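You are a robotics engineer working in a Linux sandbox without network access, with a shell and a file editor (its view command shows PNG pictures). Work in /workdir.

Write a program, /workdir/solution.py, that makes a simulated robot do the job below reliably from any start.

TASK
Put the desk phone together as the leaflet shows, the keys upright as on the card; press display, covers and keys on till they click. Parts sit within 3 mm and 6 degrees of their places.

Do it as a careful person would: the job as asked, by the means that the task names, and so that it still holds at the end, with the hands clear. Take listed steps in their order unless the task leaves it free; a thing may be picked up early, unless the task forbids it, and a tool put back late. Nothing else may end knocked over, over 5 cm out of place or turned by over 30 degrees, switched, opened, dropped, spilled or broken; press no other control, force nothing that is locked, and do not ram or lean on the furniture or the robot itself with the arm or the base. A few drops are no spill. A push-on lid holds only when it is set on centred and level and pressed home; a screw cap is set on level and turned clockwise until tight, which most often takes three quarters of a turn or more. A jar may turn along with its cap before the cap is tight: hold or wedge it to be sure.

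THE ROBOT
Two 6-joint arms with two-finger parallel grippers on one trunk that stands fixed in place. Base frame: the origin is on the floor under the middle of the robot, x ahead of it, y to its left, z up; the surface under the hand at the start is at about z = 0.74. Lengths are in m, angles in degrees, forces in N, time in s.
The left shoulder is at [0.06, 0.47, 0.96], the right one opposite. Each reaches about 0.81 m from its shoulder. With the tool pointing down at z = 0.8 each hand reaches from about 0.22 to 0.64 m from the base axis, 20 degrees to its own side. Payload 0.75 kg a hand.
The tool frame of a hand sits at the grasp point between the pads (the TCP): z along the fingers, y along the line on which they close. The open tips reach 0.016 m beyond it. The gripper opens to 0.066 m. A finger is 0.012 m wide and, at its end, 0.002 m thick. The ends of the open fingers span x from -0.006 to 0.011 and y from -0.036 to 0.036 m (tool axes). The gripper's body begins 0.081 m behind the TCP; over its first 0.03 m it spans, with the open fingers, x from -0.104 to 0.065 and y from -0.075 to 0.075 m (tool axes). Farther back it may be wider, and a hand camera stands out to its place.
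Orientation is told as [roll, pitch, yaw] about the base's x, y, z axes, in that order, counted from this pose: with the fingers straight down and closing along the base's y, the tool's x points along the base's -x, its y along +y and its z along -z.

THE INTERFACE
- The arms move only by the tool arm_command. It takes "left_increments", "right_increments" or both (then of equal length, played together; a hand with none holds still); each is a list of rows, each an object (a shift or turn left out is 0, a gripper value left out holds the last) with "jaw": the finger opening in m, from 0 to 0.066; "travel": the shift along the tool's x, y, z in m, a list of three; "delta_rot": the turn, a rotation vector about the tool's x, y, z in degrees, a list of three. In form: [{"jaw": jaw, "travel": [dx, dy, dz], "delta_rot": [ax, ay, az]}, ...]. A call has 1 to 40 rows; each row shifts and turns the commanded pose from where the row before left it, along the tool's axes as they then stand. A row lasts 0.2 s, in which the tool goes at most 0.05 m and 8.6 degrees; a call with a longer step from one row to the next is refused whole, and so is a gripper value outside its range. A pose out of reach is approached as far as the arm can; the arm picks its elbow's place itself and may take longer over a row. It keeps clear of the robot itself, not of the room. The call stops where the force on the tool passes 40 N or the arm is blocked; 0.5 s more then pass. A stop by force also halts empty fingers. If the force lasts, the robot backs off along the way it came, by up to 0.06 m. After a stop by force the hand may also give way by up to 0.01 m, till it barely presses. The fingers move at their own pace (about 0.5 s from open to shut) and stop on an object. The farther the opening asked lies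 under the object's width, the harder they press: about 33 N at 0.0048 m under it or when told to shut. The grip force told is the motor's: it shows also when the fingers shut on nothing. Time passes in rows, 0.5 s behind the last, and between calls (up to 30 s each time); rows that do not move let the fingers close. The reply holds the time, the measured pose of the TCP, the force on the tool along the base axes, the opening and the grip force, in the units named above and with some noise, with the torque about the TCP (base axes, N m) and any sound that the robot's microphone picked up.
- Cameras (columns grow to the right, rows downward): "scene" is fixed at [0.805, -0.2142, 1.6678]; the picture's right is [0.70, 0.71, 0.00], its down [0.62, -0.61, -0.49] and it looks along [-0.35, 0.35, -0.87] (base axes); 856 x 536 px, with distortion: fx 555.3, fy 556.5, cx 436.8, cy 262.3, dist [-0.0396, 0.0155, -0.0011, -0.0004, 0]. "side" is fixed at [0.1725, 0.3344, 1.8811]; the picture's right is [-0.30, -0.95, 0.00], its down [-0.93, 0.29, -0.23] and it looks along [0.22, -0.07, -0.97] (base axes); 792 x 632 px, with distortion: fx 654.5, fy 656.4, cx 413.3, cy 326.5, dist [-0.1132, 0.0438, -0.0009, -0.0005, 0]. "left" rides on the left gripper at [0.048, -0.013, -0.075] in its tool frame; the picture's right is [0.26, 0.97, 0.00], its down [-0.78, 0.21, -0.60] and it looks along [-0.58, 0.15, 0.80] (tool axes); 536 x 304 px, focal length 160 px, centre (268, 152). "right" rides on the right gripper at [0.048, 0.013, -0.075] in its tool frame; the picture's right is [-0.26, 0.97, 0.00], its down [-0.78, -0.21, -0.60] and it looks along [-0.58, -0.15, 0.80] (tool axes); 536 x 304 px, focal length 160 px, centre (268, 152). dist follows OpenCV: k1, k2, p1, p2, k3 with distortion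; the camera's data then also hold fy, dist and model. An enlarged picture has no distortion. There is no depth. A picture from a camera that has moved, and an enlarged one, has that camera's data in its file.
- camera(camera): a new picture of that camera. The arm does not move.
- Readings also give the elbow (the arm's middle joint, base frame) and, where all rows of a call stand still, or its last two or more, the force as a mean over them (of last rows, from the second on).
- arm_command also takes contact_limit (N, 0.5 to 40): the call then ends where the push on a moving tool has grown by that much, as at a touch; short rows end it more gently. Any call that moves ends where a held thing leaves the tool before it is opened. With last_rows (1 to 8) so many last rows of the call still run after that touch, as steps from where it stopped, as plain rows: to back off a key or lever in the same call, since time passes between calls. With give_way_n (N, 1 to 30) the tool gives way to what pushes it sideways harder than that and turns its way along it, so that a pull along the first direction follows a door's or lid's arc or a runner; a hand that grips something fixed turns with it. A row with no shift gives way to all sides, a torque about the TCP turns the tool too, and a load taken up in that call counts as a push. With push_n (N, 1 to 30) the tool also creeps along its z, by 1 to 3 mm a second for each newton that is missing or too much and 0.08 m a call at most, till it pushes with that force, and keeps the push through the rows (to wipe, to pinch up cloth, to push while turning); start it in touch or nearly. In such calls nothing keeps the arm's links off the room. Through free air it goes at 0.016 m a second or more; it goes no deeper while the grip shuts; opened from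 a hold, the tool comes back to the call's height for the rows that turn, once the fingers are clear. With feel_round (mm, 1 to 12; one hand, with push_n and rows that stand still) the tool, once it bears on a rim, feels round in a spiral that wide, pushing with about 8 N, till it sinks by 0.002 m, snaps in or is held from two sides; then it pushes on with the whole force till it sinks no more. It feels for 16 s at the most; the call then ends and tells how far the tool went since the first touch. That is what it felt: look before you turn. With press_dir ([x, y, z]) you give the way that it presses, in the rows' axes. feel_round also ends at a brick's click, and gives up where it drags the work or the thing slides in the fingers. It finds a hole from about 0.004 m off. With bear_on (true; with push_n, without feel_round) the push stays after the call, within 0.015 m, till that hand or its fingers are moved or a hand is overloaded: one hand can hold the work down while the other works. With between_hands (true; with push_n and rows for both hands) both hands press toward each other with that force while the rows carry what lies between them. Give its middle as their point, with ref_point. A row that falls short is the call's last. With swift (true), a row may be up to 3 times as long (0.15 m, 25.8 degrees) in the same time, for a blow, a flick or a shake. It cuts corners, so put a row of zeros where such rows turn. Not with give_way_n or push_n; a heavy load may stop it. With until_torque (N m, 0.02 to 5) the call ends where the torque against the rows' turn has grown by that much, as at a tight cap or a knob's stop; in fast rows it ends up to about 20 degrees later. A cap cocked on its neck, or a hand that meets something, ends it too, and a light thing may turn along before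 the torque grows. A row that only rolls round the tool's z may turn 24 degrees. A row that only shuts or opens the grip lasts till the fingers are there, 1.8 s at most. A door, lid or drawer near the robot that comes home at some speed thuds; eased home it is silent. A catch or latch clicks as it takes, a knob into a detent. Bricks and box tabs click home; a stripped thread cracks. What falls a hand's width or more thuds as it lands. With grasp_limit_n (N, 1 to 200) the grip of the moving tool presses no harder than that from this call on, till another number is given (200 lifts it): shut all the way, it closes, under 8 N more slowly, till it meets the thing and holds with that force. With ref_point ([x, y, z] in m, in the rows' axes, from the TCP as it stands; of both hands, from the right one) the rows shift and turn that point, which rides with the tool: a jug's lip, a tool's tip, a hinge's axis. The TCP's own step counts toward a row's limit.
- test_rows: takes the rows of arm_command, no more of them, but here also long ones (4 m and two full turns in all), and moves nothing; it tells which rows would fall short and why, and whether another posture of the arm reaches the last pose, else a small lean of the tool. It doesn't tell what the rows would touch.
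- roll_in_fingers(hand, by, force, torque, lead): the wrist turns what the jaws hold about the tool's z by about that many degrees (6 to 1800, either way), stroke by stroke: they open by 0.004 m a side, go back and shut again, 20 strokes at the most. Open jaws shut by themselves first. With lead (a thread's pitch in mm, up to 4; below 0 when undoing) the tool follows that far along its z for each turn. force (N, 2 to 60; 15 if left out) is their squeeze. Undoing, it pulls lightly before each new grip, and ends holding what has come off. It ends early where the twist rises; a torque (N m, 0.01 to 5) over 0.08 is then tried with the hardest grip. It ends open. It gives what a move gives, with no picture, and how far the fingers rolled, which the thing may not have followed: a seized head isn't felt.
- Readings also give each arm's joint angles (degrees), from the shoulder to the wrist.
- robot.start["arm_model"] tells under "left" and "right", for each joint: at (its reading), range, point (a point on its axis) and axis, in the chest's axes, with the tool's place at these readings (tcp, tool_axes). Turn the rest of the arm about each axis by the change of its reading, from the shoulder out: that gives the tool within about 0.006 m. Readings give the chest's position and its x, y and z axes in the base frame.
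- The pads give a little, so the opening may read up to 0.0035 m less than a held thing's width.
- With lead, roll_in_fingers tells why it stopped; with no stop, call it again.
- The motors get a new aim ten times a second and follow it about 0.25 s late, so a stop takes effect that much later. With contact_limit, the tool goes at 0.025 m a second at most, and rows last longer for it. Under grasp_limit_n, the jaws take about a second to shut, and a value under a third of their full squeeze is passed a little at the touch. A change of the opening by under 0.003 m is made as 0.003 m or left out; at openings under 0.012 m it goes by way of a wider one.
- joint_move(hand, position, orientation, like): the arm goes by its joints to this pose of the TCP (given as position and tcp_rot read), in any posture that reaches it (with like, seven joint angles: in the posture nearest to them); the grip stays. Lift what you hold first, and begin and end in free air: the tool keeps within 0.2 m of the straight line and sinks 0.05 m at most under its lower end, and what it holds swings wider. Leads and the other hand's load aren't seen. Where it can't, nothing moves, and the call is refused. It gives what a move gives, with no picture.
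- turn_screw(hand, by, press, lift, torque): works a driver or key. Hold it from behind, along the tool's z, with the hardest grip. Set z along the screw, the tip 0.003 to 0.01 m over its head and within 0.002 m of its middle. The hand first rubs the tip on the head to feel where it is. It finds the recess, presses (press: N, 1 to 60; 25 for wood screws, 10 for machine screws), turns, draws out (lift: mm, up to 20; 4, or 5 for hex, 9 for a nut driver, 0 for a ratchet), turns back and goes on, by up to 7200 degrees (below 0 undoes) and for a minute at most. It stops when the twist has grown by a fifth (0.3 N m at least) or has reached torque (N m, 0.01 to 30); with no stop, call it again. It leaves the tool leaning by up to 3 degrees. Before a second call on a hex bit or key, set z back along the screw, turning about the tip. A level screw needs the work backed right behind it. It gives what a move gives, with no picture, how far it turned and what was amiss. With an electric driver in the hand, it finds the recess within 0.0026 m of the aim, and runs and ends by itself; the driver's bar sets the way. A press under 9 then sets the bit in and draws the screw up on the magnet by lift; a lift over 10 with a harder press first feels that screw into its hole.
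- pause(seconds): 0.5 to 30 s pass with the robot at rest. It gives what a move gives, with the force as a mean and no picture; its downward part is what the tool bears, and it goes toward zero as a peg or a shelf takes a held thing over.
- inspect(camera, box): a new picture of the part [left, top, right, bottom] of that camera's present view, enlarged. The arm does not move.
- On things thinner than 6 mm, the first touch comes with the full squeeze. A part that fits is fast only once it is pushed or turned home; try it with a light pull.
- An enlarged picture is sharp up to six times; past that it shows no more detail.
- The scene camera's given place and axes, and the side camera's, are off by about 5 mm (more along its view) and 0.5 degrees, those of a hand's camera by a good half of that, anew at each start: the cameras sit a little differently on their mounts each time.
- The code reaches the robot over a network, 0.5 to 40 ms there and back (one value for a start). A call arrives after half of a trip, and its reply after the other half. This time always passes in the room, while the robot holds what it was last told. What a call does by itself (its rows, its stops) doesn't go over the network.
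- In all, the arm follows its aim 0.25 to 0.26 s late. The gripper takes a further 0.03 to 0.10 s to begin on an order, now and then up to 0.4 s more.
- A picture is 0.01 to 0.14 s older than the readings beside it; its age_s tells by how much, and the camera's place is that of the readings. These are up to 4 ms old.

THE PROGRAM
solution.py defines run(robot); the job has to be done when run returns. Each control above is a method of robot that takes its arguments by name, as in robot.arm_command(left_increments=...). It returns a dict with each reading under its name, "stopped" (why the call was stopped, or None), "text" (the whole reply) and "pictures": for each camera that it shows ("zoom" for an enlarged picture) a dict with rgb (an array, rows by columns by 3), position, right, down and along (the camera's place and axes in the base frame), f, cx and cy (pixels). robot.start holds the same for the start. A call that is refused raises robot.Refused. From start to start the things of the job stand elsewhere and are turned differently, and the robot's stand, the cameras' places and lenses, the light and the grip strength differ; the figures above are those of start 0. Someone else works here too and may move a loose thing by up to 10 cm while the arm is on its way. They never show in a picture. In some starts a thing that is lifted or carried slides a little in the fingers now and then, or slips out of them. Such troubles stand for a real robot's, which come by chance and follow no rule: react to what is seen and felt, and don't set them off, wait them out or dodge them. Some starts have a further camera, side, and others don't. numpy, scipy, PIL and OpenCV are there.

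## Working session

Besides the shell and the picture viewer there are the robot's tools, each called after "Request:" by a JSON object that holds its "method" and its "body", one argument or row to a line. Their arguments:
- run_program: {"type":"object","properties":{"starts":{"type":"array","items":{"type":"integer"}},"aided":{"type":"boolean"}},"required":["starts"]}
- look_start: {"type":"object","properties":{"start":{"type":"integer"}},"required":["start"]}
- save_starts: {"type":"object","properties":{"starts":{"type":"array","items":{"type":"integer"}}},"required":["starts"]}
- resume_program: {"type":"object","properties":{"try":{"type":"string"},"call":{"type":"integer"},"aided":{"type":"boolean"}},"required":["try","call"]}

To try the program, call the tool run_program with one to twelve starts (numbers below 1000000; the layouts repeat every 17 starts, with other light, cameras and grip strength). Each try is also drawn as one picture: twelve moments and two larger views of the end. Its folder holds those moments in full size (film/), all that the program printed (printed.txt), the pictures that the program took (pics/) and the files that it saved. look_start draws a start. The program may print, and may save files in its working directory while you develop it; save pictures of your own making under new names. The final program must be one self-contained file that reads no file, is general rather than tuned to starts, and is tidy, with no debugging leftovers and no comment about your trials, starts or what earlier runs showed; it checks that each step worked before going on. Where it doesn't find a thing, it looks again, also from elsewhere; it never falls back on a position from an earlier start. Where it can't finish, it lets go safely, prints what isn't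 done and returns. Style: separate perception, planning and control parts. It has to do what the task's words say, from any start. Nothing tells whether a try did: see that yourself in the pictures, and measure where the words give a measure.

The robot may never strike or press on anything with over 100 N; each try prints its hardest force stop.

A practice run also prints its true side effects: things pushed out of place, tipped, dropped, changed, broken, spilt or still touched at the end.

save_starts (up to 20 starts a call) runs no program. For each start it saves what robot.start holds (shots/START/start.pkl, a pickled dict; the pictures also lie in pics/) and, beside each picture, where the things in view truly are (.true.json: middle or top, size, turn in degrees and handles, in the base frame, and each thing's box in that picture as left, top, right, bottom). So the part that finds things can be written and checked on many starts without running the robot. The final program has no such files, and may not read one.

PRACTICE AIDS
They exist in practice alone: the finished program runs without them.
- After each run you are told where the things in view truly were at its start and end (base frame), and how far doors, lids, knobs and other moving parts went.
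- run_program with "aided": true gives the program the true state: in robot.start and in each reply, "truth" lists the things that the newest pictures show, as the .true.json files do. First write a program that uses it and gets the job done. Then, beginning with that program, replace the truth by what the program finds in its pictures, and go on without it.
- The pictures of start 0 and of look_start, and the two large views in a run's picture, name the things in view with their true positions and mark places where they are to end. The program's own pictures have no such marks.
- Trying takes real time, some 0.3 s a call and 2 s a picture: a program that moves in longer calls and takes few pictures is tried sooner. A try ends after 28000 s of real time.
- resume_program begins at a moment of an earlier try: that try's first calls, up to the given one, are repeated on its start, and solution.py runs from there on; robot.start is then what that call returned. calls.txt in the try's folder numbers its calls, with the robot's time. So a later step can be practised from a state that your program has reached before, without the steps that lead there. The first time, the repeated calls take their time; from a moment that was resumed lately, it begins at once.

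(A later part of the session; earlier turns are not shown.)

```bash
cd /workdir; cat src/j_work.py
```

```text
class Handler:
    """Takes parts up and sets them down, guided by the working hand's camera."""

    SQUEEZE = 6.0

    def __init__(self, crew):
        self.crew, self.scene, self.planner = crew, crew.scene, crew.planner

    def see_lying(self, thing, frame, doubt):
        """Where a part truly lies that is expected at a pose."""
        kind = thing.kind
        view = self.crew.arm.look(carry(frame, kind.shape.corners), 3 * doubt + 2)
        turn = min(doubt, 100 / kind.size)
        prior = spread((doubt, doubt, 1.3), (0.4, 0.4, turn) if kind.shape.lies_flat(frame) else turn)
        pivot, others = carry(frame, kind.shape.middle), self.scene.bodies(thing)
        fit = locate([view], [(kind.shape, frame)], pivot, prior, others)
        shown("lying " + thing.name, view, [(kind.shape, fit.motion @ frame)], round(fit.support, 2), off(fit.motion @ frame, frame))  #D
        frame = fit.motion @ frame
        thing.lost = fit.support < Surveyor.ENOUGH - 0.05
        check = not thing.lost and doubt > 2 and not turns_to_go(frame)
        if check and kind.name == "key":
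            name, upright = read_key(view, frame)
            thing.lost = name != thing.name if name else fit.support < Surveyor.ENOUGH + 0.05
            frame = upright if name and kind.turns == 1 else frame
        elif check and kind.turns == 1:
            reverse = frame @ pose(turn=rot_z(np.pi))
            rival = refine([view], [(kind.shape, reverse)], pivot, prior, others)
            note("    reverse", round(rival.support, 2))  #D
            frame = rival.motion @ reverse if rival.support > fit.support + 0.015 else frame
        if thing.lost:
            raise Trouble(f"the {thing.name} is not where it was")
        return frame

    def see_held(self, view, doubt):
        """Finds how the load sits in the fingers; a long slide has to show clearly. Tells if it was found."""
        self.crew.check_grip()
        load, tool = self.crew.load, view.tool
        shape = load.thing.kind.shape
        snug, slid = (locate([view], [(shape, tool @ load.held)], carry(tool, Fingers.TIP),
                             spread((slide, 0.5, slide), (0.8, 2 * slide, 0.8), tool)) for slide in (1, doubt))
        fit = slid if slid.support > snug.support + 0.1 or snug.support < Surveyor.ENOUGH else snug
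        held = inverse(tool) @ fit.motion @ tool @ load.held
        shown("held " + load.thing.name, view, [(shape, tool @ held)], round(fit.support, 2), off(held, load.held))  #D
        if fit.support >= Surveyor.ENOUGH:
            load.held = held
        return fit.support >= Surveyor.ENOUGH

    def look_at_load(self):
        corners = carry(self.crew.load_pose(), self.crew.load.thing.kind.shape.corners)
        return any(self.see_held(self.crew.arm.look(corners, 4 + 2 * doubt), doubt) for doubt in (4, 8))

    def take(self, thing, plan):
        """Grips a part. Returns no load if it lies so differently that a new plan is due."""
        arm, grasp = self.crew.use(plan.side), plan.grasp
        over = carry(plan.start, thing.kind.shape.corners)[:, 2].max() - carry(plan.start @ grasp.tool, Fingers.TIP)[2]
        opening = self.planner.opening(thing, grasp, plan.start, 3)
        self.crew.travel(backed_off(plan.start @ grasp.tool, max(over + 28, 42)))
        frame = self.see_lying(thing, plan.start, 4)
        self.scene.enter(thing, thing.kind.shape.settled(frame @ inverse(plan.start) @ thing.frame))
        distance, angle = gap_between(frame, plan.start)
        if distance > 8 or angle > 15 * DEG:
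            return None
        arm.move(backed_off(frame @ grasp.tool, over + 8), 15, opening)
        target = self.see_lying(thing, frame, 1.5) @ grasp.tool
        self.close_in(target)
        error = step_from(inverse(arm.tool()) @ target, Fingers.TIP)
        gap = arm.grip(grasp.width - self.SQUEEZE)
        note("grip", thing.name, "open", opening, error[:3], error[3:] / DEG, "gap %.1f" % gap)  #D
        if not grasp.width - 4 < gap < grasp.span + 2:
            self.let_go(opening)
            raise Trouble(f"the {thing.name} was not gripped")
        return Load(thing, grasp, motion_from(error * (1, 0, 1, 0, 1, 0), Fingers.TIP) @ inverse(grasp.tool))

    def close_in(self, target):
        """Brings the open fingers down to a pose. If they sink past it, they come again."""
        arm, height = self.crew.arm, 3.5
        for last in (False, False, True):
            arm.move(backed_off(target, height), 8)
            arm.line_up(target, Fingers.TIP, 30, 0.9, 3)
            left = arm.lower(target, Fingers.TIP)
            if left > 1:
                left = arm.lower(target, Fingers.TIP)
            if left > -1.5 or last:
                return
            note("    again %.1f" % left)  #D
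            height -= left
            arm.move(backed_off(target, height + 7), 8)

    def pick(self, thing, plan):
        self.crew.load = self.take(thing, plan)
        if self.crew.load:
            self.move_load(raised(self.crew.load_pose(), 22), 12)
        return self.crew.load

    def let_go(self, opening):
        arm = self.crew.arm
        arm.relax()
        arm.grip(opening)
        self.crew.load = None
        arm.move(raised(arm.tool(), 35), 15)

    def carry_to(self, frame):
        self.crew.travel(frame @ inverse(self.crew.load.held))

    def move_load(self, frame, stride):
        self.crew.arm.move(frame @ inverse(self.crew.load.held), stride)
        self.crew.check_grip()

    def set_down(self, frame, blind=False):
        """Leaves the load on the table. One that is not seen in the fingers is looked for anew."""
        arm, load = self.crew.arm, self.crew.load
        self.carry_to(raised(frame, 20))
        seen = not blind and not load.grasp.askew and self.look_at_load()
        self.move_load(raised(frame, 3), 10)
        left = arm.lower(raised(frame, -2) @ inverse(load.held), load.held[:3, 3])
        note("set down", "left %.1f" % left, off(self.crew.load_pose(), frame))  #D
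        if seen and left > 7:
            self.scene.map.block(load.thing.kind.shape, frame)
            self.move_load(raised(frame, 40), 10)
            raise Trouble(f"something lies where the {load.thing.name} was to be set down")
        load.thing.frame = load.thing.kind.shape.resting(self.crew.load_pose())
        if not seen or turns_to_go(frame):
            load.thing.fall(load.thing.frame)
        self.let_go(self.planner.opening(load.thing, load.grasp, load.thing.frame, 3))

    def put_away(self):
        """Frees the hand by leaving its load on a clear spot; if that has twisted, as if it had not."""
        load = self.crew.load
        frame = self.planner.resting_place(self.crew.working, load.thing, load.present_grasp())
        twisted = frame is None
        if twisted:
            load.held = inverse(load.grasp.tool)
            frame = self.planner.resting_place(self.crew.working, load.thing, load.grasp)
        self.set_down(load.thing.frame if frame is None else frame, twisted)

    def slide_tub(self, plan):
        note("PLAN tub", plan.side, off(plan.end, plan.start), describe(plan))  #D
        tub = self.scene.tub
        load = self.take(tub, plan)
        if load:
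            arm = self.crew.arm
            arm.move(plan.end @ inverse(levelled(tub.frame)) @ arm.tool(), 6)
            self.scene.enter(tub, plan.end)
            self.let_go(self.planner.opening(tub, plan.grasp, plan.end, 3))
            tub.lost = True


class Fitter(Handler):
    """Brings parts to their seats in the phone and presses them home."""

    PLAY = spread((0.7, 0.7, 0.1), (0.05, 0.05, 0.4))  # of the board in the tub
    HARDEST_PUSH = 33.5

    def __init__(self, crew):
        super().__init__(crew)
        self.pops_seen_to = 0

    # ---- seeing ----

    def see_phone(self, view, thing, home, doubt, screens=()):
        """Finds the phone near where it was thought to be. Returns a part's seat as it shows."""
        scene, view = self.scene, self.crew.past_load(view)
        pivot, phone = (scene.base(thing).frame @ home)[:3, 3], scene.phone()
        fit = locate([view], [part.body for part in phone], pivot, spread((doubt, doubt, 1.2), (0.4, 0.4, doubt / 3)), screens)
        shown("phone", view, [(p.kind.shape, fit.motion @ p.frame) for p in phone], round(fit.support, 2), int(fit.samples), step_text(fit.motion, pivot), screens=screens)  #D
        if fit.support < 0.45:
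            scene.tub.lost = True
            raise Trouble("the phone is not where it was")
        seen = {}
        for carrier in {scene.carrier(part) for part in phone}:
            mine, others = ([(part.kind.shape, fit.motion @ part.frame) for part in phone
                             if (scene.carrier(part) is carrier) == own] for own in (True, False))
            own = refine([view], mine, pivot, self.PLAY, [*others, *screens], reaches=(5, 3))
            note("    group", carrier.name, round(own.support, 2), int(own.samples), step_text(own.motion, pivot))  #D
            seen[carrier] = own.motion @ fit.motion @ carrier.frame
        scene.enter(scene.tub, levelled(seen[scene.tub]))
        if scene.board in seen:
            seat = pose(scene.board.kind.seat)
            play = step_from(inverse(seen[scene.tub] @ seat) @ seen[scene.board], np.zeros(3))
            most = np.array([1.2, 1.2, 0, 0, 0, 0.8 * DEG])
            scene.enter(scene.board, scene.tub.frame @ seat @ motion_from(np.clip(play, -most, most), np.zeros(3)))
            note("    play", st(play))  #D
        return seen[scene.base(thing)] @ home

    def see_from_afar(self, home):
        """Finds the seat from where the load is clear of the phone, wherever that may have been put."""
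        crew, thing = self.crew, self.crew.load.thing
        seat = self.scene.base(thing).frame @ home
        if thing.kind.broad:
            crew.travel(self.planner.outlook(crew.working, crew.arm.blank_view(), thing, crew.load.held, seat))
        else:
            self.carry_to(raised(seat, TABLE + 54 - seat[2, 3]))
        if not self.look_at_load():
            raise Trouble(f"the {thing.name} does not show in the fingers")
        near = carry(seat, thing.kind.shape.corners)
        view = crew.arm.look(self.scene.tub.corners, 15) if thing.kind.broad else crew.arm.look(near, 65)
        seat = self.see_phone(view, thing, home, 4)
        if not self.planner.can_seat(crew.working, thing, crew.load.present_grasp(), seat):
            raise Trouble(f"the {thing.name} can't be fitted as it is held")
        return seat

    def see_close(self, home, doubt):
        """Sees the load and its seat in one picture."""
        crew, thing = self.crew, self.crew.load.thing
        frames = self.scene.base(thing).frame @ home, crew.load_pose()
        view = crew.arm.look(np.vstack([carry(frame, thing.kind.shape.corners) for frame in frames]), 26)
        if not self.see_held(view, 3):
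            self.look_at_load()
        return self.see_phone(view, thing, home, doubt)

    def height_over(self, seat):
        """How far the load is above its seat, by its middle or, less strictly, by its highest corner."""
        kind = self.crew.load.thing.kind
        heights = (carry(self.crew.load_pose(), kind.shape.corners) - carry(seat, kind.shape.corners))[:, 2]
        return max(heights.mean(), heights.max() - 0.025 * kind.size)

    def is_down(self, seat, home):
        """Whether the load has sunk into its seat, which it may have dragged along."""
        kind = self.crew.load.thing.kind

        def aside(seat):
            return not kind.broad and norm((self.crew.load_pose() - seat)[:2, 3]) > 4.5

        self.look_at_load()
        note("  sunk", off(self.crew.load_pose(), seat), "height %.1f" % self.height_over(seat), truly(self.crew.load.thing))  #D
        return self.height_over(seat) < kind.rest + 2 and not (aside(seat) and aside(self.see_close(home, 5)))

    def check_seat(self, view, thing, home, clicked=False):
        """Makes sure that a part lies in its seat. If it does not, notes where it is."""
        shape, seat = thing.kind.shape, self.see_phone(view, thing, home, 3, [thing.body])
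        others = [other.body for other in self.scene.phone() if other is not thing]
        for doubt in (1.5, 6):
            fit = locate([view], [(shape, seat)], carry(seat, shape.middle), spread(doubt, doubt), others)
            shown("SEAT " + thing.name, view, [(shape, fit.motion @ seat)], round(fit.support, 2), off(fit.motion @ seat, seat), truly(thing), screens=others)  #D
            if fit.support >= Surveyor.ENOUGH:
                break
        miss = step_from(inverse(seat) @ fit.motion @ seat, shape.middle)
        near = norm(miss[:2]) < 2.8 and miss[2] < 5.5 and norm(miss[3:]) < 5 * DEG
        if not clicked and not (fit.support >= Surveyor.ENOUGH and near):
            thing.fall(seat)
            raise Trouble(f"the {thing.name} is not in its seat")
        thing.frame = self.scene.base(thing).frame @ home

    def check_again(self, thing):
        """Makes sure that a part which only lies in its seat is still there."""
        view = self.crew.look_at(carry(thing.frame, thing.kind.shape.middle), 170, thing.corners, 35)
        if view:
            self.check_seat(view, thing, self.scene.place(thing))

    # ---- fitting ----

    def listen(self, kind):
        """A test for whether a part of that kind has clicked in from now on."""
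        link, clicks = self.crew.link, self.crew.link.clicks
        return lambda: kind.clicks and link.clicks > clicks

    def insert(self, thing, home):
        """Puts the load into its seat, which is given in the frame of what it sits on."""
        crew, kind, pops = self.crew, thing.kind, self.crew.link.pops
        clicked = self.listen(kind)
        self.bring_home(home, clicked)
        thing.frame, thing.fitted = self.scene.base(thing).frame @ home, clicked()
        self.let_go(self.planner.opening(thing, crew.load.present_grasp(), thing.frame, 1.5))
        crew.arm.move(raised(crew.arm.tool(), 25 + 0.5 * kind.size), jaw=Arm.OPEN, rest=1)
        self.check_seat(crew.arm.look(thing.corners, 35), thing, home, clicked() and crew.link.pops == pops)
        for _ in range(3):
            if kind.clicks and not clicked():
                self.press_with_fingertips(thing, clicked)
        if kind.clicks and not clicked():
            raise Trouble(f"the {thing.name} does not click in")
        thing.fitted = True

    def bring_home(self, home, clicked):
        """Gets the load down into its seat and presses it, if it is held near where that is done.

        If the first press brings no click, the load may be jammed, and it is set in once more.
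        """
        crew, load = self.crew, self.crew.load
        kind, presses = load.thing.kind, 0
        for attempt in range(5):
            seat = self.corner_in(home, attempt) if load.thing is self.scene.board else self.sink_in(home)
            down = clicked() or self.is_down(seat, home)
            if not down and self.height_over(seat) < kind.feels:
                note("  feel")  #D
                crew.arm.feel_round(4)
                down = clicked() or self.is_down(seat, home)
            if down and kind.clicks and norm(carry(inverse(load.held), Fingers.TIP)[:2] - kind.press_at) < 20:
                self.press(Fingers.TIP, clicked)
                presses += 1
            crew.arm.relax()
            if clicked() or (down and presses != 1):
                return
            self.move_load(raised(crew.load_pose(), kind.entry + 10), 8)
        raise Trouble(f"the {load.thing.name} does not go in")

    def sink_in(self, home):
        """Lines the load up over its seat and lowers it as far as it goes. Returns the seat."""
        arm, load = self.crew.arm, self.crew.load
        kind, seat = load.thing.kind, self.see_from_afar(home)
        if kind.broad:
            self.carry_to(raised(seat, TABLE + 50 - seat[2, 3]))
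        self.move_load(raised(seat, kind.entry + 4), 8 if kind.broad else 12)
        note("  near", off(self.crew.load_pose(), seat))  #D
        seat = self.see_close(home, 1.5)
        target, point = seat @ inverse(load.held), load.held[:3, 3]
        arm.line_up(raised(target, kind.entry), point, max(0.7 * kind.size, 25), 0.45, 6)
        note("  lined up", off(self.crew.load_pose(), seat))  #D
        arm.lower(raised(target, kind.entry - 3), point)
        height, before = (self.crew.load_pose() - seat)[2, 3], np.inf
        while height > 0.5 and before - height > 1.5:
            note("    down", off(self.crew.load_pose(), seat))  #D
            self.move_load(raised(seat, max(height - 5, -2)), 5)
            height, before = (self.crew.load_pose() - seat)[2, 3], height
        return seat

    def corner_in(self, home, attempt):
        """Dips one corner of the load into the bay, slides it home there and lets the rest down."""
        crew, kind, seat = self.crew, self.crew.load.thing.kind, self.see_from_afar(home)
        half, hand = kind.shape.high[:2], crew.arm.hand

        def cornered(sign, back, depth, slant):
            turn = slant * 13 / (2 * half - 10) * sign
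            dipped = turned_about(np.r_[sign * half, 0], (-turn[1], turn[0], 0))
            return seat @ shifted(dipped, np.r_[-sign * back, kind.entry - depth])

        signs = sorted(np.array([(1, 1), (1, -1), (-1, 1), (-1, -1)]),
                       key=lambda sign: -hand.room(cornered(sign, 0, 0, 1) @ inverse(crew.load.held)))
        sign = signs[attempt % 2]
        self.carry_to(cornered(sign, 10, -5, 1))
        for back, depth, slant in ((8, 7, 1), (2, 7, 1), (-3, 7, 1), (-4, 7.5, 0.55), (-4.5, 8, 0),
                                   (-2.5, kind.entry - 4, 0), (-2, kind.entry + 1, 0)):
            self.move_load(cornered(sign, back, depth, slant), 4)
            note("    corner", sign, back, depth, slant, carry(inverse(seat) @ crew.load_pose(), np.r_[sign * half, 0]) - np.r_[sign * half, 0], off(crew.load_pose(), cornered(sign, back, depth, slant)))  #D
        return seat

    def press(self, point, clicked):
        """Bears down ever harder with a point of the tool till the part clicks."""
        arm = self.crew.arm
        for count in range(12):
            if clicked() or (count > 2 and arm.force()[2] > self.HARDEST_PUSH) or not arm.push(4.5, point):
                break
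        note("  pushes", count, arm.force(), clicked())  #D

    def press_with_fingertips(self, thing, clicked):
        crew, kind, home = self.crew, thing.kind, self.scene.place(thing)
        spot = np.r_[kind.press_at, kind.shape.high[2] + kind.rest]
        planned = carry(thing.frame, spot)
        side, tool = self.planner.pressing(planned, crew.working)
        arm = crew.use(side)
        crew.travel(raised(tool, 35), rest=1)
        seat = self.see_phone(arm.look(thing.corners, 40), thing, home, 3, [thing.body])
        tool = shifted(tool, carry(seat, spot) - planned)
        arm.grip(0)
        arm.move(raised(tool, 5), 10)
        arm.line_up(tool, Fingers.CORNER, 20, 0.8, 3)
        arm.lower(raised(tool, -2), Fingers.CORNER)
        note("  fingertips", side, off(arm.tool(), tool))  #D
        self.press(Fingers.CORNER, clicked)
        arm.relax()
        arm.move(raised(arm.tool(), 35), 12)
        thing.frame = self.scene.base(thing).frame @ home

    def count_loose(self):
        """How many of the fitted parts have popped loose and not clicked in again."""
        link = self.crew.link
        return max(sum(part.kind.clicks for part in self.scene.phone()) - link.clicks + link.pops, 0)

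    def press_loose_parts(self):
        """After a pop, presses part after part till all are fast; a loose one can't be told by eye.

        The keypad cover comes first, since a finger that lets go of a key can pry at its rim.
        """
        things = self.scene.things
        names = dict.fromkeys(("keypad cover", *reversed(ORDER)))
        suspects = [things[name] for name in names if things[name].fitted and things[name].kind.clicks]
        for part in 2 * suspects if self.crew.link.pops > self.pops_seen_to else ():
            if self.count_loose():
                top = things["handset"] if part.name == "cradle cover" and things["handset"].fitted else part
                note("LOOSE", self.count_loose(), "press", top.name)  #D
                self.press_with_fingertips(top, self.listen(part.kind))
        self.pops_seen_to = self.crew.link.pops
```

```bash
cd /workdir; cat src/g_control.py src/k_run.py
```

```text
# ======================================================================================
# Control
# ======================================================================================

class Trouble(Exception):
    """A step did not work out; the table has to be looked over before another try."""


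class Link:
    """The robot's calls, the newest readings that they gave, and the sounds heard so far."""

    def __init__(self, robot):
        self.robot, self.readings = robot, robot.start
        self.clicks = self.pops = 0  # a part pops when it comes loose again

    def call(self, name, **arguments):
        try:
            reply = getattr(self.robot, name)(**arguments)
        except self.robot.Refused as refusal:
            raise Trouble(f"{name} was refused: {refusal}") from refusal
        if "left_position" in reply:
            self.readings = reply
        heard = str(reply.get("heard"))
        self.clicks += heard.count("snap") + heard.count("click")
        self.pops += heard.count("pop")
        return reply


class Arm:
    """Moves one arm in true coordinates, making up for its joints' friction."""

    OPEN = 66.0
    STILL = {"travel": [0, 0, 0]}
    LEAST_MOVE = np.array([0.03, 0.05, 0.1, 0.08, 0.08, 0.15]) * DEG
    LEARNING = np.array([0.2, 0.6, 0.3, 0.25, 0.3, 0.2])  # share of a miss that is put down to the lag
    STIFFNESS = np.array([300, 330, 200, 100, 100, 50]) * 1000.0  # N mm per radian

    def __init__(self, link, side):
        self.link, self.side, self.hand = link, side, Hand(side)
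        self.lens = link.robot.start["pictures"][side]
        self.reading_bias = self.told_tool()[:3, 3] - self.hand.told_tool(self.lens)[:3, 3]
        self.aim = self.joints()  # what the motors were last told
        self.astray = True  # after a stop, the aim is known only roughly
        self.learnt_lag = np.zeros((2, 6))

    def reading(self, name):
        return self.link.readings[f"{self.side}_{name}"]

    def told_tool(self):
        turn = Rotation.from_euler("xyz", self.reading("tcp_rot"), degrees=True).as_matrix()
        return pose(1000 * np.array(self.reading("position")), turn @ FINGERS_DOWN)

    def joints(self):
        return self.hand.kinematics.joints(shifted(self.told_tool(), -self.reading_bias))

    def tool(self):
        return self.hand.tool(self.joints())

    def gap(self):
        return 1000 * self.reading("finger_gap")

    def force(self):
        return np.array(self.link.readings.get(f"{self.side}_mean force", self.reading("contact_force")))

    # ---- pictures ----

    def picture(self, points=None, margin=0.0):
        """The whole view, or the part of it that holds the points and a margin round them."""
        if points is None:
            return self.link.call("camera", camera=self.side)["pictures"][self.side]
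        whole = self.blank_view()
        pixels = whole.pixels(points)
        border = margin * whole.f / norm(points - whole.eye).min()
        low, high = np.maximum(pixels.min(0) - border, 0), np.minimum(pixels.max(0) + border, whole.size)
        half = whole.size / 2 * np.clip(((high - low) / whole.size).max(), 1 / 6, 1)
        middle = np.clip((low + high) / 2, half, whole.size - half)
        frame = np.r_[middle - half, middle + half].round().astype(int)
        return self.link.call("inspect", camera=self.side, box=frame.tolist())["pictures"]["zoom"]

    def blank_view(self):
        """What the camera covers as the hand now stands, without taking a picture."""
        view = View(self.lens, self.tool() @ self.hand.mount)
        view.tool = self.tool()
        Fingers(self.gap()).cover(view, view.tool)
        return view

    def look(self, points=None, margin=0.0):
        picture = self.picture(points, margin)
        offset = self.told_tool()[:3, 3] - self.hand.told_tool(picture)[:3, 3]
        self.reading_bias = self.reading_bias + 0.1 * np.clip(offset - self.reading_bias, -0.5, 0.5)
        return self.hand.view(picture, self.gap())

    # ---- motion ----

    def lag(self, q):
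        """How far each joint trails its aim while its angle falls (row 0) or rises (row 1)."""
        load = (self.hand.kinematics.UPPER * np.sin(q[1]) + self.hand.kinematics.FORE * np.sin(q[1] + q[2]) - 450) / 100
        usual = np.array([[-0.13, -2.35 - 0.5 * load, -0.9 - 0.1 * load, -0.13, -0.25, -0.18],
                          [0.17, -0.18 - 0.16 * load, 0.03 - 0.05 * load, 0.17, 0.22, 0.2]])
        return usual * DEG + self.learnt_lag

    def play(self, aims, jaw=None, rest=0):
        """Sends joint aims as rows. Returns False if a stop cut them short."""
        rows, kinematics = [], self.hand.kinematics
        for aim in aims:
            aim = np.minimum(aim, kinematics.HIGHEST - 0.1 * DEG)
            before, after = kinematics.tool(self.aim), kinematics.tool(aim)
            distance, angle = gap_between(before, after)
            count = int(max(distance / 49, angle / (8.5 * DEG))) + 1
            shift, turn = (after - before)[:3, 3] / count, rot_vector(inverse(before) @ after) / count
            for i in range(count):
                axes = before[:3, :3] @ rot(i * turn)
                rows.append({"travel": (shift @ axes / 1000).tolist(), "delta_rot": (turn / DEG).tolist()})
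            self.aim = aim
        rows += [self.STILL] * max(rest, 0 if rows else 1)
        if jaw is not None:
            rows[0] = {**rows[0], "jaw": float(np.clip(jaw, 0, self.OPEN)) / 1000}
        for first in range(0, len(rows), 40):
            reply = self.link.call("arm_command", **{f"{self.side}_increments": rows[first:first + 40]})
            if reply["stopped"] or "out of reach" in reply["text"]:
                self.aim, self.astray = self.joints(), True
                return False
        return True

    def jump(self, tool):
        """A move through free air that also sets the motors' aim to a known value."""
        aim = self.hand.joints(tool)
        told = self.hand.kinematics.tool(aim)
        angles = Rotation.from_matrix(told[:3, :3] @ FINGERS_DOWN).as_euler("xyz", degrees=True)
        self.link.call("joint_move", hand=self.side, position=(told[:3, 3] / 1000).tolist(), orientation=angles.tolist())
        self.aim, self.astray = aim, False

    def follow(self, path, jaw=None, rest=0, extra=np.zeros(6)):
        """Leads the joints along a path; one that has next to no way to go is left alone."""
        stands, aim, aims = self.joints(), self.aim, []
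        rising, run = np.zeros(6, int), np.zeros(6)
        for q in path:
            moves = np.abs(q - stands) > self.LEAST_MOVE
            now = np.where(moves, q > stands, rising)
            run = np.where(now == rising, run, 0) + moves * np.abs(q - stands)
            rising, stands = now, np.where(moves, q, stands)
            aim = np.where(moves, q + self.lag(q)[rising, np.arange(6)] + extra, aim)
            aims.append(aim)
        if not self.play(aims, jaw, rest):
            return False
        miss = np.clip(stands - self.joints(), -0.9 * DEG, 0.9 * DEG) * (run > 0.6 * DEG) * (self.force()[2] < 4)
        self.learnt_lag[rising, np.arange(6)] += self.LEARNING * miss
        self.learnt_lag = np.clip(self.learnt_lag, -1.5 * DEG, 1.5 * DEG)
        return True

    def move(self, target, stride=35, jaw=None, rest=0):
        return self.follow(self.hand.line(self.tool(), target, stride), jaw, rest)

    def fine_step(self, target, point, lever):
        """The joint step to a near pose that leaves the elbow alone, and what each joint does.

        A turn counts as much as the shift that it makes at the end of the lever.
        """
        tool, weight = self.tool(), np.repeat((1.0, lever), 3)
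        slopes = self.hand.slopes(self.joints(), point) * weight[:, None] * (1, 1, 0, 1, 1, 1)
        wanted = weight * step_from(target @ inverse(tool), carry(tool, point))
        return np.linalg.lstsq(slopes, wanted, rcond=1e-6)[0], slopes

    def line_up(self, target, point, lever, tolerance, tries):
        """Sets waist and wrist so that the shoulder alone will lower the tool to the target.

        Shoulder and elbow jump when they reverse, so they take no part.
        """
        extra = np.zeros(6)
        for _ in range(tries):
            before = self.joints()
            step, slopes = self.fine_step(target, point, lever)
            step[1] = 0
            if norm(slopes @ step) < tolerance or not self.follow([before + step], extra=extra):
                return
            done = self.joints() - before
            extra = np.where(np.abs(done) < 0.4 * np.abs(step), extra + np.clip(step - done, -0.2 * DEG, 0.2 * DEG), 0)

    def lower(self, target, point):
        """Lowers the point to the target's height by the shoulder alone. Returns what is left."""
        def above():
            return (carry(self.tool(), point) - carry(target, point))[2]

        if above() > 0.4:
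            q = self.joints()
            step = np.eye(6)[1] * above() / -self.hand.slopes(q, point)[2, 1]
            self.follow([q + share * step for share in eased(above() / 4)])
        return above()

    def push(self, newtons, point):
        """Bears down harder with a point that already rests on something, easing any pull to the side."""
        sideways = self.force() * (1, 1, 0)
        change = newtons * UP - 0.6 * sideways * max(1 - 3 / (norm(sideways) + 0.1), 0)
        step = -change @ self.hand.slopes(self.joints(), point)[:3] / self.STIFFNESS
        return self.play([self.aim + step / 2, self.aim + step], rest=1)

    def feel_round(self, radius):
        """Lets the robot feel for the hole under the load. Its aim is then where it stands."""
        down = self.told_tool()[:3, :3].T @ -UP
        self.link.call("arm_command", **{f"{self.side}_increments": [self.STILL] * 2},
                       push_n=8, feel_round=radius, press_dir=down.tolist())
        self.aim, self.astray = self.joints(), True

    def relax(self):
        """Takes any push off, so that the joints' friction alone holds the arm."""
        q = self.joints()
        self.play([(self.aim + q + self.lag(q).mean(0)) / 2, q + self.lag(q).mean(0)])

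    def grip(self, jaw):
        self.play([], jaw)
        return self.gap()


class Job:
    """Goes through the leaflet's steps, and looks the table over whenever one goes wrong."""

    TRIES = 8  # for each part
    MISHAPS = (Trouble, ValueError, ArithmeticError)  # a useless picture can also upset the arithmetic

    def __init__(self, robot):
        self.crew = Crew(robot)
        self.scene, self.planner = self.crew.scene, self.crew.planner
        self.surveyor, self.fitter = Surveyor(self.crew), Fitter(self.crew)

    def prepare(self):
        self.crew.start()
        self.surveyor.calibrate()
        self.surveyor.find(self.scene.things.values())
        checkpoint("survey", self.crew)  #D

    def look_for(self, thing):
        if thing.fell:
            self.surveyor.recover(thing)
        self.surveyor.find([thing])
        if thing.lost and thing.frame is not None and not thing.fitted:
            self.surveyor.recover(thing)
        if thing.lost:
            raise Trouble(f"the {thing.name} is not to be found")

    def make_ready(self):
        """Sees to it that the hands are empty, that nothing is loose, and that the tub is within easy reach."""
        self.look_for(self.scene.tub)
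        if self.crew.load:
            self.fitter.put_away()
        self.fitter.press_loose_parts()
        shift = self.planner.tub_shift()
        if shift:
            self.fitter.slide_tub(shift)
            self.look_for(self.scene.tub)

    def install(self, thing):
        """Takes a part to its seat, by way of other spots if it has to be gripped anew."""
        covered = [self.scene.things[name] for name in thing.kind.shuts_in]
        for _ in range(7):
            self.look_for(thing)
            hides_them = covered and not thing.kind.shape.lies_flat(thing.frame)
            for part in () if hides_them else covered:
                self.fitter.check_again(part)
            plan = self.planner.plan(thing)
            if plan.side is None:
                thing.fall(thing.frame)
                raise Trouble(f"there is no way to take the {thing.name}")
            note("PLAN", thing.name, plan.side, "home" if plan.home else plan.end[:2, 3], "cost %.1f" % plan.cost, describe(plan))  #D
            if not self.fitter.pick(thing, plan):
                continue
            if not plan.home:
                self.fitter.set_down(plan.end)
            elif hides_them:
                self.fitter.put_away()
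            else:
                self.fitter.insert(thing, inverse(self.scene.base(thing).frame) @ plan.end)
                return
        raise Trouble(f"the {thing.name} did not get to its place")

    def missing(self):
        return [self.scene.things[name] for name in ORDER if not self.scene.things[name].fitted]

    def assemble(self):
        """Fits all parts in order; only a key that gives trouble waits for the other keys."""
        setbacks = collections.Counter()
        while missing := self.missing():
            keys = list(itertools.takewhile(lambda part: part.kind.name == "key", missing))
            thing = min(keys, key=lambda key: setbacks[key] // 2, default=missing[0])
            if setbacks[thing] >= self.TRIES:
                raise Trouble(f"the {thing.name} could not be fitted")
            try:
                self.make_ready()
                self.install(thing)
                checkpoint(thing.name, self.crew)  #D
            except self.MISHAPS as trouble:
                note("TROUBLE", trouble, "" if isinstance(trouble, Trouble) else "BUG " + __import__("traceback").format_exc())  #D
                checkpoint("trouble%d" % setbacks.total(), self.crew)  #D
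                print(f"Setback with the {thing.name}: {trouble}")
                setbacks[thing] += 1

    def finish(self):
        """Leaves the hands empty and clear of the table, and tells what is done."""
        for _ in range(3):
            with contextlib.suppress(*self.MISHAPS):
                if self.crew.load:
                    self.fitter.put_away()
                self.fitter.press_loose_parts()
            with contextlib.suppress(*self.MISHAPS):
                if not self.crew.load:
                    self.crew.park()
        faults = [f"the {thing.name} is not fitted" for thing in self.missing()]
        faults += ["a part has popped loose"] * self.fitter.count_loose()
        print("Not done: " + "; ".join(faults) if faults else "The phone is put together.")


def run(robot):
    robot = Rec(robot)  #D
    job = Job(robot)
    try:
        job.prepare()
        job.assemble()
    except Job.MISHAPS as trouble:
        print("Giving up:", trouble)
    job.finish()
    summary(job)  #D
```

```bash
cd /workdir; cat src/h_plan.py
```

```text
# ======================================================================================
# Planning
# ======================================================================================

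@dataclass(eq=False)
class Thing:
    name: str
    kind: Kind
    frame: np.ndarray = None  # where it was last seen
    lost: bool = True
    fell: bool = False  # it may lie any way up, and on top of other things
    fitted: bool = False  # it is the tub, or sits in it

    @property
    def body(self):
        return self.kind.shape, self.frame

    @property
    def corners(self):
        return carry(self.frame, self.kind.shape.corners)

    def fall(self, frame):
        self.frame, self.lost, self.fell, self.fitted = frame, True, True, False


@functools.cache
def gripper_points(opening):
    """Points on the fingers and the gripper's body, and the room that each should keep."""
    rows = [(x, side * (opening / 2 + y), 15.6 - up, 0.04 * up)
            for up in (0, 2, 4, 7, 10, 14, 19, 25, 32, 42, 54)
            for x in np.linspace(-0.8 - 0.364 * up, 8.9 + 0.194 * up, 3)
            for y in (0.1 * up, 1.5 + 0.458 * up) for side in (1, -1)]
    rows += [(x, side * (opening / 2 + y), -51, 3) for x in (-26, 29) for y in (6, 28) for side in (1, -1)]
    rows += [(x, y, -81, 4) for x in (-104, -60, 0, 65) for y in np.linspace(-75, 75, 9)]
    rows += [(x, y, -72, 3) for x in (40, 56) for y in (-24, 0, 24)]
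    rows += [(x, y, -130, 4) for x in (-125, 60) for y in (-60, 0, 60)]
    table = np.array(rows)
    return table[:, :3], table[:, 3]


class Scene:
    """What is known of the table: the things on it, and the room that is free round them."""

    NEAR_LIMIT, SIDE_LIMITS = 180.0, (-520.0, 900.0)
    LEAFLET_SLOPE = 65 * DEG

    def __init__(self):
        self.things = {name: Thing(name, kind) for name, kind in PARTS.items()}
        self.tub, self.board = self.things["tub"], self.things["board"]
        self.tub.fitted = True
        self.map, self.far_edge = None, ([0.0], [600.0])

    def use_map(self, table_map):
        self.map = table_map
        self.far_edge = (table_map.places[0, :, 1], table_map.far_edge())

    def bodies(self, without=None):
        return [thing.body for thing in self.things.values()
                if thing is not without and not (self.tub if thing.fitted else thing).lost]

    def phone(self):
        return [thing for thing in self.things.values() if thing.fitted]

    def phone_parts(self):
        """The shapes of the tub and of all that sits in it, with their poses in the tub."""
        return [(thing.kind.shape, np.eye(4) if thing is self.tub else inverse(self.tub.frame) @ thing.frame)
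                for thing in self.phone()]

    def enter(self, thing, frame):
        """Notes where a thing has been seen. What sits on it goes along."""
        for rider in self.phone():
            if rider is not thing and thing in (self.tub, self.carrier(rider)):
                rider.frame = frame @ inverse(thing.frame) @ rider.frame
        thing.frame, thing.lost, thing.fell = frame, False, False

    def base(self, thing):
        """What a part sits on."""
        return self.board if thing.kind.name in ("key", "display") else self.tub

    def place(self, thing):
        """A part's pose on what it sits on."""
        return inverse(self.base(thing).frame) @ thing.frame

    def carrier(self, thing):
        """What a fitted part is one body with: the board has some play in the tub."""
        return thing if thing is self.board else self.base(thing)

    def seats(self, thing):
        """The poses in which a part is home."""
        base = self.base(thing)
        return same_ways(thing.kind, base.frame @ pose(np.subtract(thing.kind.seat, base.kind.seat)))

    def clearance(self, points, bodies, enough=15.0):
        """How far each point is from the bodies, the table, the leaflet and the robot's stand."""
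        x, y, z = points.T
        ramp = (np.interp(y, *self.far_edge) - x) * np.sin(self.LEAFLET_SLOPE) + (z - TABLE) * np.cos(self.LEAFLET_SLOPE)
        distance = np.minimum.reduce([z - TABLE, ramp, x - self.NEAR_LIMIT, y - self.SIDE_LIMITS[0],
                                      self.SIDE_LIMITS[1] - y, np.full(len(x), enough)])
        for shape, frame in bodies:
            local = carry(inverse(frame), points)
            near = ((local > shape.low - enough) & (local < shape.high + enough)).all(1)
            if near.any():
                distance[near] = np.minimum(distance[near], shape.distance(local[near]))
        return distance

    def hand_clearance(self, tool, opening, bodies):
        points, margins = gripper_points(round(opening))
        return (self.clearance(carry(tool, points), bodies) - margins).min()

    def free_room(self, thing):
        """For each cell of the map, how far it is from anything but that thing."""
        taken = self.map.blocked()
        for other in self.things.values():
            if other is not thing and (other is self.tub or not other.fitted):
                taken |= self.map.under(*other.body, 0)
        return cv2.distanceTransform((~taken).astype(np.uint8), cv2.DIST_L2, 5) * self.map.CELL


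def same_ways(kind, frame):
    return [frame @ pose(turn=rot_z(2 * np.pi * i / kind.turns)) for i in range(kind.turns)]


@dataclass(eq=False)
class Grasp:
    tool: np.ndarray  # the tool's pose in the part's frame
    width: float
    span: float  # the least opening that goes round the part
    cost: float = 0.0

    @property
    def askew(self):
        return self.span > self.width


@functools.cache
def grasps_for(shape, grips, askew):
    """The ways to hold a part, the fingers leaning within the gripped faces; best first.

    Fingers that stand askew to the faces, or short of their middle, reach farther, but only
    serve to fetch the part.
    """
    leans = (-55, -50, -43, -36, -28) if askew else (0, -10, 10, -20, 20, -28, 28, -36, 36, -43, -50)
    skews = (-40, -28, -15, 0, 15, 28, 40) if askew else (0,)
    grasps = []
    for grip, flip, lean, skew in itertools.product(grips, (0, 180), leans, skews):
        heading = rot_z((grip.facing + flip + skew) * DEG)
        turn = heading @ FINGERS_DOWN @ rot_y(lean * DEG)
        for short in {0, askew * grip.slack * max(1 - abs(skew) / 50, 0)}:
            tool = pose(grip.place - short * heading[:, 0] + turn @ (grip.overlap * UP - Fingers.TIP), turn)
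            cost = grip.cost + (lean / 18) ** 2 + abs(skew) / 2 + 1.5 * short
            for span in np.arange(grip.width + 1, Arm.OPEN - 6, 1.5) if askew else (grip.width,):
                points, margins = gripper_points(round(span + 4))
                if (shape.distance(carry(tool, points)) - margins).min() > 0.5:
                    grasps.append(Grasp(tool, grip.width, span, cost))
                    break
    return sorted(grasps, key=lambda grasp: grasp.cost)


@functools.cache
def grasps_all_round(shape):
    """The ways to hold a small part however it lies: by any two faces, and from any side."""
    grasps = []
    for solid, quarter, lean, overlap in itertools.product(shape.solids, QUARTER_TURNS, range(-45, 45, 9), (2, -1.5)):
        turn, width = quarter @ rot_y(lean * DEG), np.abs(quarter[:, 1]) @ (solid.high - solid.low)
        tool = pose((solid.low + solid.high) / 2 + turn @ (overlap * UP - Fingers.TIP), turn)
        points, margins = gripper_points(round(width + 4))
        if width < Arm.OPEN - 10 and (shape.distance(carry(tool, points)) - margins).min() > 0.5:
            grasps.append(Grasp(tool, width, width, 2 - overlap))
    return grasps


@functools.cache
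def seat_grasps(name):
    """The grasps that have room at a part's seat, among the parts that are fitted before it."""
    kind = PARTS[name]
    earlier = [PARTS[other] for other in ("tub", *ORDER[:ORDER.index(name)])]

    def has_room(grasp):
        points, margins = gripper_points(round(grasp.span + 3))
        points = carry(grasp.tool, points) + kind.seat
        return all((other.shape.distance(points - other.seat) - margins).min() > -0.5 for other in earlier)

    return [grasp for grasp in grasps_for(kind.shape, kind.grips, False) if has_room(grasp)]


@dataclass
class Plan:
    """A hand takes a part that lies at `start` by a grasp, and leaves it at `end`."""
    cost: float
    side: str = None
    grasp: Grasp = None
    start: np.ndarray = None
    end: np.ndarray = None
    home: bool = False


class Planner:
    """Chooses grasps, places to set things down, places to look from and ways through the air."""

    RELAY_COST, TURN_COST = 4.0, 30.0

    def __init__(self, scene, hands):
        self.scene, self.hands = scene, hands

    def reach_cost(self, side, tool, seated):
        """How near the arm's limits a pose is. At a seat it needs some room to press."""
        room = self.hands[side].room(tool) / DEG - (3.2 if seated else 0)
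        return np.where(room > 0.3, 40 / (np.abs(room) + 2.5), np.inf)

    def pose_cost(self, side, thing, grasp, frame, seated):
        """How awkward it is to hold a part at a pose, and to open the fingers there."""
        tool = frame @ grasp.tool
        cost = self.reach_cost(side, tool, seated)
        if cost == np.inf:
            return np.inf
        opening = min(grasp.span + (3 if seated else 6), Arm.OPEN)
        clear = self.scene.hand_clearance(tool, opening, self.scene.bodies(thing))
        return cost + 6 / (clear + 1.5) + (tool[2, 1] / 0.2) ** 2 if clear > -0.5 else np.inf

    def can_seat(self, side, thing, grasp, seat):
        """Whether a part that may have slid in the fingers can still be brought to its seat."""
        tool = seat @ grasp.tool
        clear = self.scene.hand_clearance(tool, grasp.span, self.scene.bodies(thing))
        return self.hands[side].room(tool) > 0.5 * DEG and clear > -1.3

    def best_way(self, side, thing, grasp, frames, seated=False):
        return min(((self.pose_cost(side, thing, grasp, frame, seated), frame) for frame in frames),
                   key=lambda pair: pair[0], default=(np.inf, None))

    def options(self, thing, frames, grasps=None, seated=False):
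        """A plan for each hand and grasp that can hold a part at one of the poses; best first."""
        found = []
        for side, grasp in itertools.product(self.hands, grasps or grasps_for(thing.kind.shape, thing.kind.grips, False)):
            cost, frame = self.best_way(side, thing, grasp, frames, seated)
            if cost < np.inf:
                found.append(Plan(cost + grasp.cost, side, grasp, frame, frame))
        return sorted(found, key=lambda plan: plan.cost)

    def direct(self, thing, frame, endings):
        """The best plan that takes a part from a pose straight to its seat."""
        best = Plan(np.inf)
        for ending in endings:
            if ending.cost + 1 < best.cost:
                more, start = self.best_way(ending.side, thing, ending.grasp, same_ways(thing.kind, frame))
                if ending.cost + more < best.cost:
                    best = replace(ending, cost=ending.cost + more, start=start, home=True)
        return best

    def spots(self, thing, sides, count, face=np.eye(4)):
        """Poses in which a part could lie clear of all else, within easy reach of the given arms."""
        table_map, shape = self.scene.map, thing.kind.shape
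        places, room = table_map.places[..., :2], self.scene.free_room(thing)
        reach = np.max([norm(places - self.hands[side].kinematics.shoulder[:2]) for side in sides], 0)
        worth = (np.minimum(room - shape.high[:2].min(), 40) - 0.3 * np.maximum(reach - 530, 0)
                 - 0.02 * norm(places - thing.frame[:2, 3]) - 0.4 * np.maximum(300 - places[..., 0], 0))
        worth[room < shape.high[:2].min() + 6] = -np.inf
        frames = []
        while count and worth.max() > -np.inf:
            spot, count = places[np.unravel_index(worth.argmax(), worth.shape)], count - 1
            worth[norm(places - spot) < 60] = -np.inf
            turned = [flat_pose(*spot, TABLE, yaw * 30 * DEG) @ face
                      for yaw in range(12 if turns_to_go(face) else 12 // thing.kind.turns)]
            frames += [frame for frame in turned if room[table_map.under(shape, frame, 0)].min() > 6]
        return frames

    def plan(self, thing):
        """Takes a part to its seat, or else to a spot from which it can be taken there."""
        best = Plan(np.inf) if turns_to_go(thing.frame) else self.onward(thing)
        return self.righting(thing) if best.side is None and thing.kind.tumbles else best

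    def onward(self, thing):
        """The same for a part that is upright."""
        endings = self.options(thing, self.scene.seats(thing), seated=True)
        best = self.direct(thing, thing.frame, endings)
        if not endings or best.cost < endings[0].cost + self.RELAY_COST + 6:
            return best
        ways = same_ways(thing.kind, thing.frame)
        starts = self.options(thing, ways)
        if not starts or starts[0].cost > 16:
            starts += self.options(thing, ways, grasps_for(thing.kind.shape, thing.kind.grips, True))
            starts.sort(key=lambda plan: plan.cost)
        for side in self.hands:
            mine = [start for start in starts if start.side == side][:4]
            for end in self.spots(thing, {side, endings[0].side}, 7) if mine else ():
                onward = self.direct(thing, end, endings[:8]).cost + self.RELAY_COST
                for start in mine:
                    if onward + start.cost < best.cost:
                        more, way = self.best_way(side, thing, start.grasp, same_ways(thing.kind, end))
                        if onward + start.cost + more < best.cost:
                            best = replace(start, cost=onward + start.cost + more, end=way)
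        return best

    def righting(self, thing):
        """Takes a part that has tumbled to a clear spot, and turns it as far toward upright as may be."""
        shape, best = thing.kind.shape, Plan(np.inf)
        grasps = grasps_all_round(shape)
        faces = [raised(shape.resting(shape.turned(turn)), -TABLE) for turn in thing.kind.faces]
        standing = [(face, [grasp for grasp in grasps if self.scene.hand_clearance(
            shifted(face, (400, 0, TABLE)) @ grasp.tool, grasp.span + 6, ()) > 1]) for face in faces]
        starts = self.options(thing, same_ways(thing.kind, thing.frame), grasps)
        for face, fitting in standing:
            stage, mine = turns_to_go(face), [start for start in starts if start.grasp in fitting][:6]
            turning = [grasp for other, good in standing if turns_to_go(other) < stage for grasp in good if grasp in fitting]
            for end in self.spots(thing, [mine[0].side], 6, face) if mine and self.TURN_COST * stage < best.cost else ():
                cost, start = min(((start.cost + self.pose_cost(start.side, thing, start.grasp, end, False), start)
                                   for start in mine), key=lambda pair: pair[0])
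                cost += self.TURN_COST * stage
                if stage and cost < best.cost:
                    cost += min((plan.cost for plan in self.options(thing, [end], turning)), default=np.inf)
                if cost < best.cost:
                    best = replace(start, cost=cost, end=end)
        return best

    def seat_costs(self, tub):
        """How awkward to reach the seats that are still empty would be, with the tub at a pose."""
        costs = []
        for thing in self.scene.things.values():
            if not thing.fitted:
                grasps = seat_grasps(thing.name)
                tools = tub @ pose(thing.kind.seat) @ np.array([grasp.tool for grasp in grasps])
                reach = np.min([self.reach_cost(side, tools, True) for side in self.hands], 0)
                costs.append(min((reach + [grasp.cost for grasp in grasps]).min(), 40))
        return np.array(costs)

    def tub_shift(self):
        """A plan to slide the tub a little, if some of its seats are hard to reach where it stands."""
        tub, costs = self.scene.tub, self.seat_costs(self.scene.tub.frame)
        if costs.max() < 9:
            return None
        room, ends = self.scene.free_room(tub), []
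        for x, y, yaw in itertools.product(range(-36, 37, 12), range(-36, 37, 12), (0, -10, 10, -20, 20)):
            way = [shifted(tub.frame, (share * x, share * y, 0)) @ pose(turn=rot_z(share * yaw * DEG)) for share in (1, 0.5)]
            if np.hypot(x, y) < 39 and all(room[self.scene.map.under(TUB, frame, 0)].min() > 3 for frame in way):
                after = self.seat_costs(way[0])
                ends.append((after.max() + after.mean() + np.hypot(x, y) / 40 + abs(yaw) / 24, way[0]))
        starts = self.options(tub, [tub.frame])
        for cost, end in sorted(ends, key=lambda pair: pair[0]):
            for start in starts if cost < costs.max() + costs.mean() - 1.5 else ():
                if self.reach_cost(start.side, end @ start.grasp.tool, False) < 6:
                    return replace(start, end=end)
        return None

    def resting_place(self, side, thing, grasp):
        """A pose on the table at which a hand can leave the part that it holds, if there is one."""
        frames = [way for frame in self.spots(thing, [side], 6) for way in same_ways(thing.kind, frame)]
        cost, frame = self.best_way(side, thing, grasp, frames)
        return frame if cost < np.inf else None

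    def opening(self, thing, grasp, frame, least):
        """The widest useful opening of the fingers round a part at a pose."""
        for play in (9, 7, 5, 4, 3, 2):
            opening = min(grasp.span + 2 * play, Arm.OPEN)
            bodies = [*self.scene.bodies(thing), (thing.kind.shape, frame)]
            if play > least and self.scene.hand_clearance(frame @ grasp.tool, opening, bodies) > 1 + play / 4:
                return opening
        return min(grasp.span + 2 * least, Arm.OPEN)

    def pressing(self, point, working):
        """An arm, and a pose of its tool with the fingertips on a point."""
        choices = []
        for side, lean, yaw in itertools.product(self.hands, (0, -15, -28, -40), (0, -25, 25)):
            hand = self.hands[side]
            x, y, _ = point - hand.kinematics.shoulder
            turn = rot_z(np.arctan2(y, x) + yaw * DEG) @ FINGERS_DOWN @ rot_y(lean * DEG)
            tool = pose(point - turn @ Fingers.CORNER, turn)
            awkward = 40 * DEG / max(hand.room(tool), 1e-3) + (lean / 18) ** 2 + abs(yaw) / 50 + 2 * (side != working)
            choices.append((awkward, side, tool))
        return min(choices, key=lambda choice: choice[0])[1:]

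    def viewpoint(self, target, distance, sides, swerve=0.0):
        """An arm, and a pose of its tool, that show a target from as nearly above as may be."""
        for slant, side in itertools.product(np.array([10, 22, 34, 45, 55]) * DEG, sides):
            hand = self.hands[side]
            back = rot_z(swerve) @ unit((hand.kinematics.shoulder - target) * (1, 1, 0))
            for lean, facing in ((slant, back), (-slant, back), (slant, np.array([-1.0, 0, 0]))):
                tool = hand.aimed(target + distance * (np.sin(lean) * back + np.cos(lean) * UP), target, facing)
                if hand.room(tool) > 6 * DEG and self.scene.hand_clearance(tool, Arm.OPEN, self.scene.bodies()) > 9:
                    return side, tool
        return None, None

    def side_view(self, target, distance, bearing, sides):
        """An arm, and a pose of its tool, that show a target aslant from a given side."""
        for slant, side, turn in itertools.product((40, 30, 18, 5), sides, (0, 50, -50, 100, -100, 180)):
            hand = self.hands[side]
            eye = target + distance * (rot_z(bearing) @ rot_y(slant * DEG))[:, 2]
            tool = hand.aimed(eye, target, rot_z(turn * DEG) @ unit((hand.kinematics.shoulder - target) * (1, 1, 0)))
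            if hand.room(tool) > 6 * DEG and self.scene.hand_clearance(tool, Arm.OPEN, self.scene.bodies()) > 9:
                return side, tool
        return self.viewpoint(target, distance, sides, 0.6 * np.sin(bearing))

    def outlook(self, side, blank, thing, held, seat):
        """A pose over a seat from which the phone shows well past the carried part."""
        hand, shape = self.hands[side], thing.kind.shape
        phone = [part.body for part in self.scene.phone()]
        view, best = blank.behind(shape, blank.tool @ held), (-np.inf, raised(seat, 50) @ inverse(held))
        asides = [(0, 0, 0)] + [rot_z(turn * 45 * DEG)[:, 0] * far for turn in range(8) for far in (60, 120)]
        for aside, height in itertools.product(asides, (50, 90)):
            tool = shifted(seat, aside + height * UP) @ inverse(held)
            load = carry(tool @ held, shape.corners)
            if hand.room(tool) < 2 * DEG or min(self.scene.hand_clearance(tool, 40, ()), self.scene.clearance(load, ()).min()) < 8:
                continue
            view.camera = tool @ hand.mount
            points, along, weight, *_ = visible_edges(view, phone)
            slopes = pixel_slopes(view, points, across_edges(view, points, along)[2], seat[:3, 3])
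            doubt = np.linalg.inv((slopes.T * weight / 6) @ slopes + np.linalg.inv(spread(3, (0.4, 0.4, 2))))
            worth = -np.sqrt(doubt[0, 0] + doubt[1, 1] + 80**2 * doubt[5, 5]) - 0.002 * (norm(np.array(aside)) + height)
            best = max(best, (worth, tool), key=lambda pair: pair[0])
        return best[1]

    def route(self, side, start, goal, opening, load=None):
        """Joint angles along a clear way: straight up, across as low as is safe, straight down."""
        hand, bodies = self.hands[side], self.scene.bodies(load and load.thing)
        points, margins = gripper_points(round(opening))
        if load:
            more = carry(load.held, load.thing.kind.shape.points[::7])
            points, margins = np.vstack([points, more]), np.r_[margins, np.zeros(len(more))]
        best = (-np.inf, None)
        for height, inward in ((55, 0), (75, 0), (55, 1), (110, 0), (90, 1), (160, 1)):
            a, b = (raised(tool, max(TABLE + height - carry(tool, points)[:, 2].min(), 0)) for tool in (start, goal))
            stops = [hand.joints(a), hand.joints(b)]
            if inward:
                via = hand.joints(pose(hand.kinematics.shoulder + (400, 0, max(a[2, 3], b[2, 3]) - 960), FINGERS_DOWN))
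                via[[0, 5]] = np.mean(stops, 0)[[0, 5]]
                stops.insert(1, via)
            across = [q for ends in zip(stops, stops[1:]) for q in hand.swing(*ends)]
            least = [(self.scene.clearance(carry(hand.tool(q), points), bodies) - margins).min()
                     for q in (stops[0], *across)]
            spare = min(least) - min(least[0], least[-1], 10) + 2
            path = [*(hand.line(start, a, 30) if a[2, 3] > start[2, 3] + 1 else ()), *across,
                    *(hand.line(b, goal, 25) if b[2, 3] > goal[2, 3] + 1 else ())]
            best = max(best, (spare, path), key=lambda pair: pair[0])
            if spare > 0:
                break
        return best[1]
```

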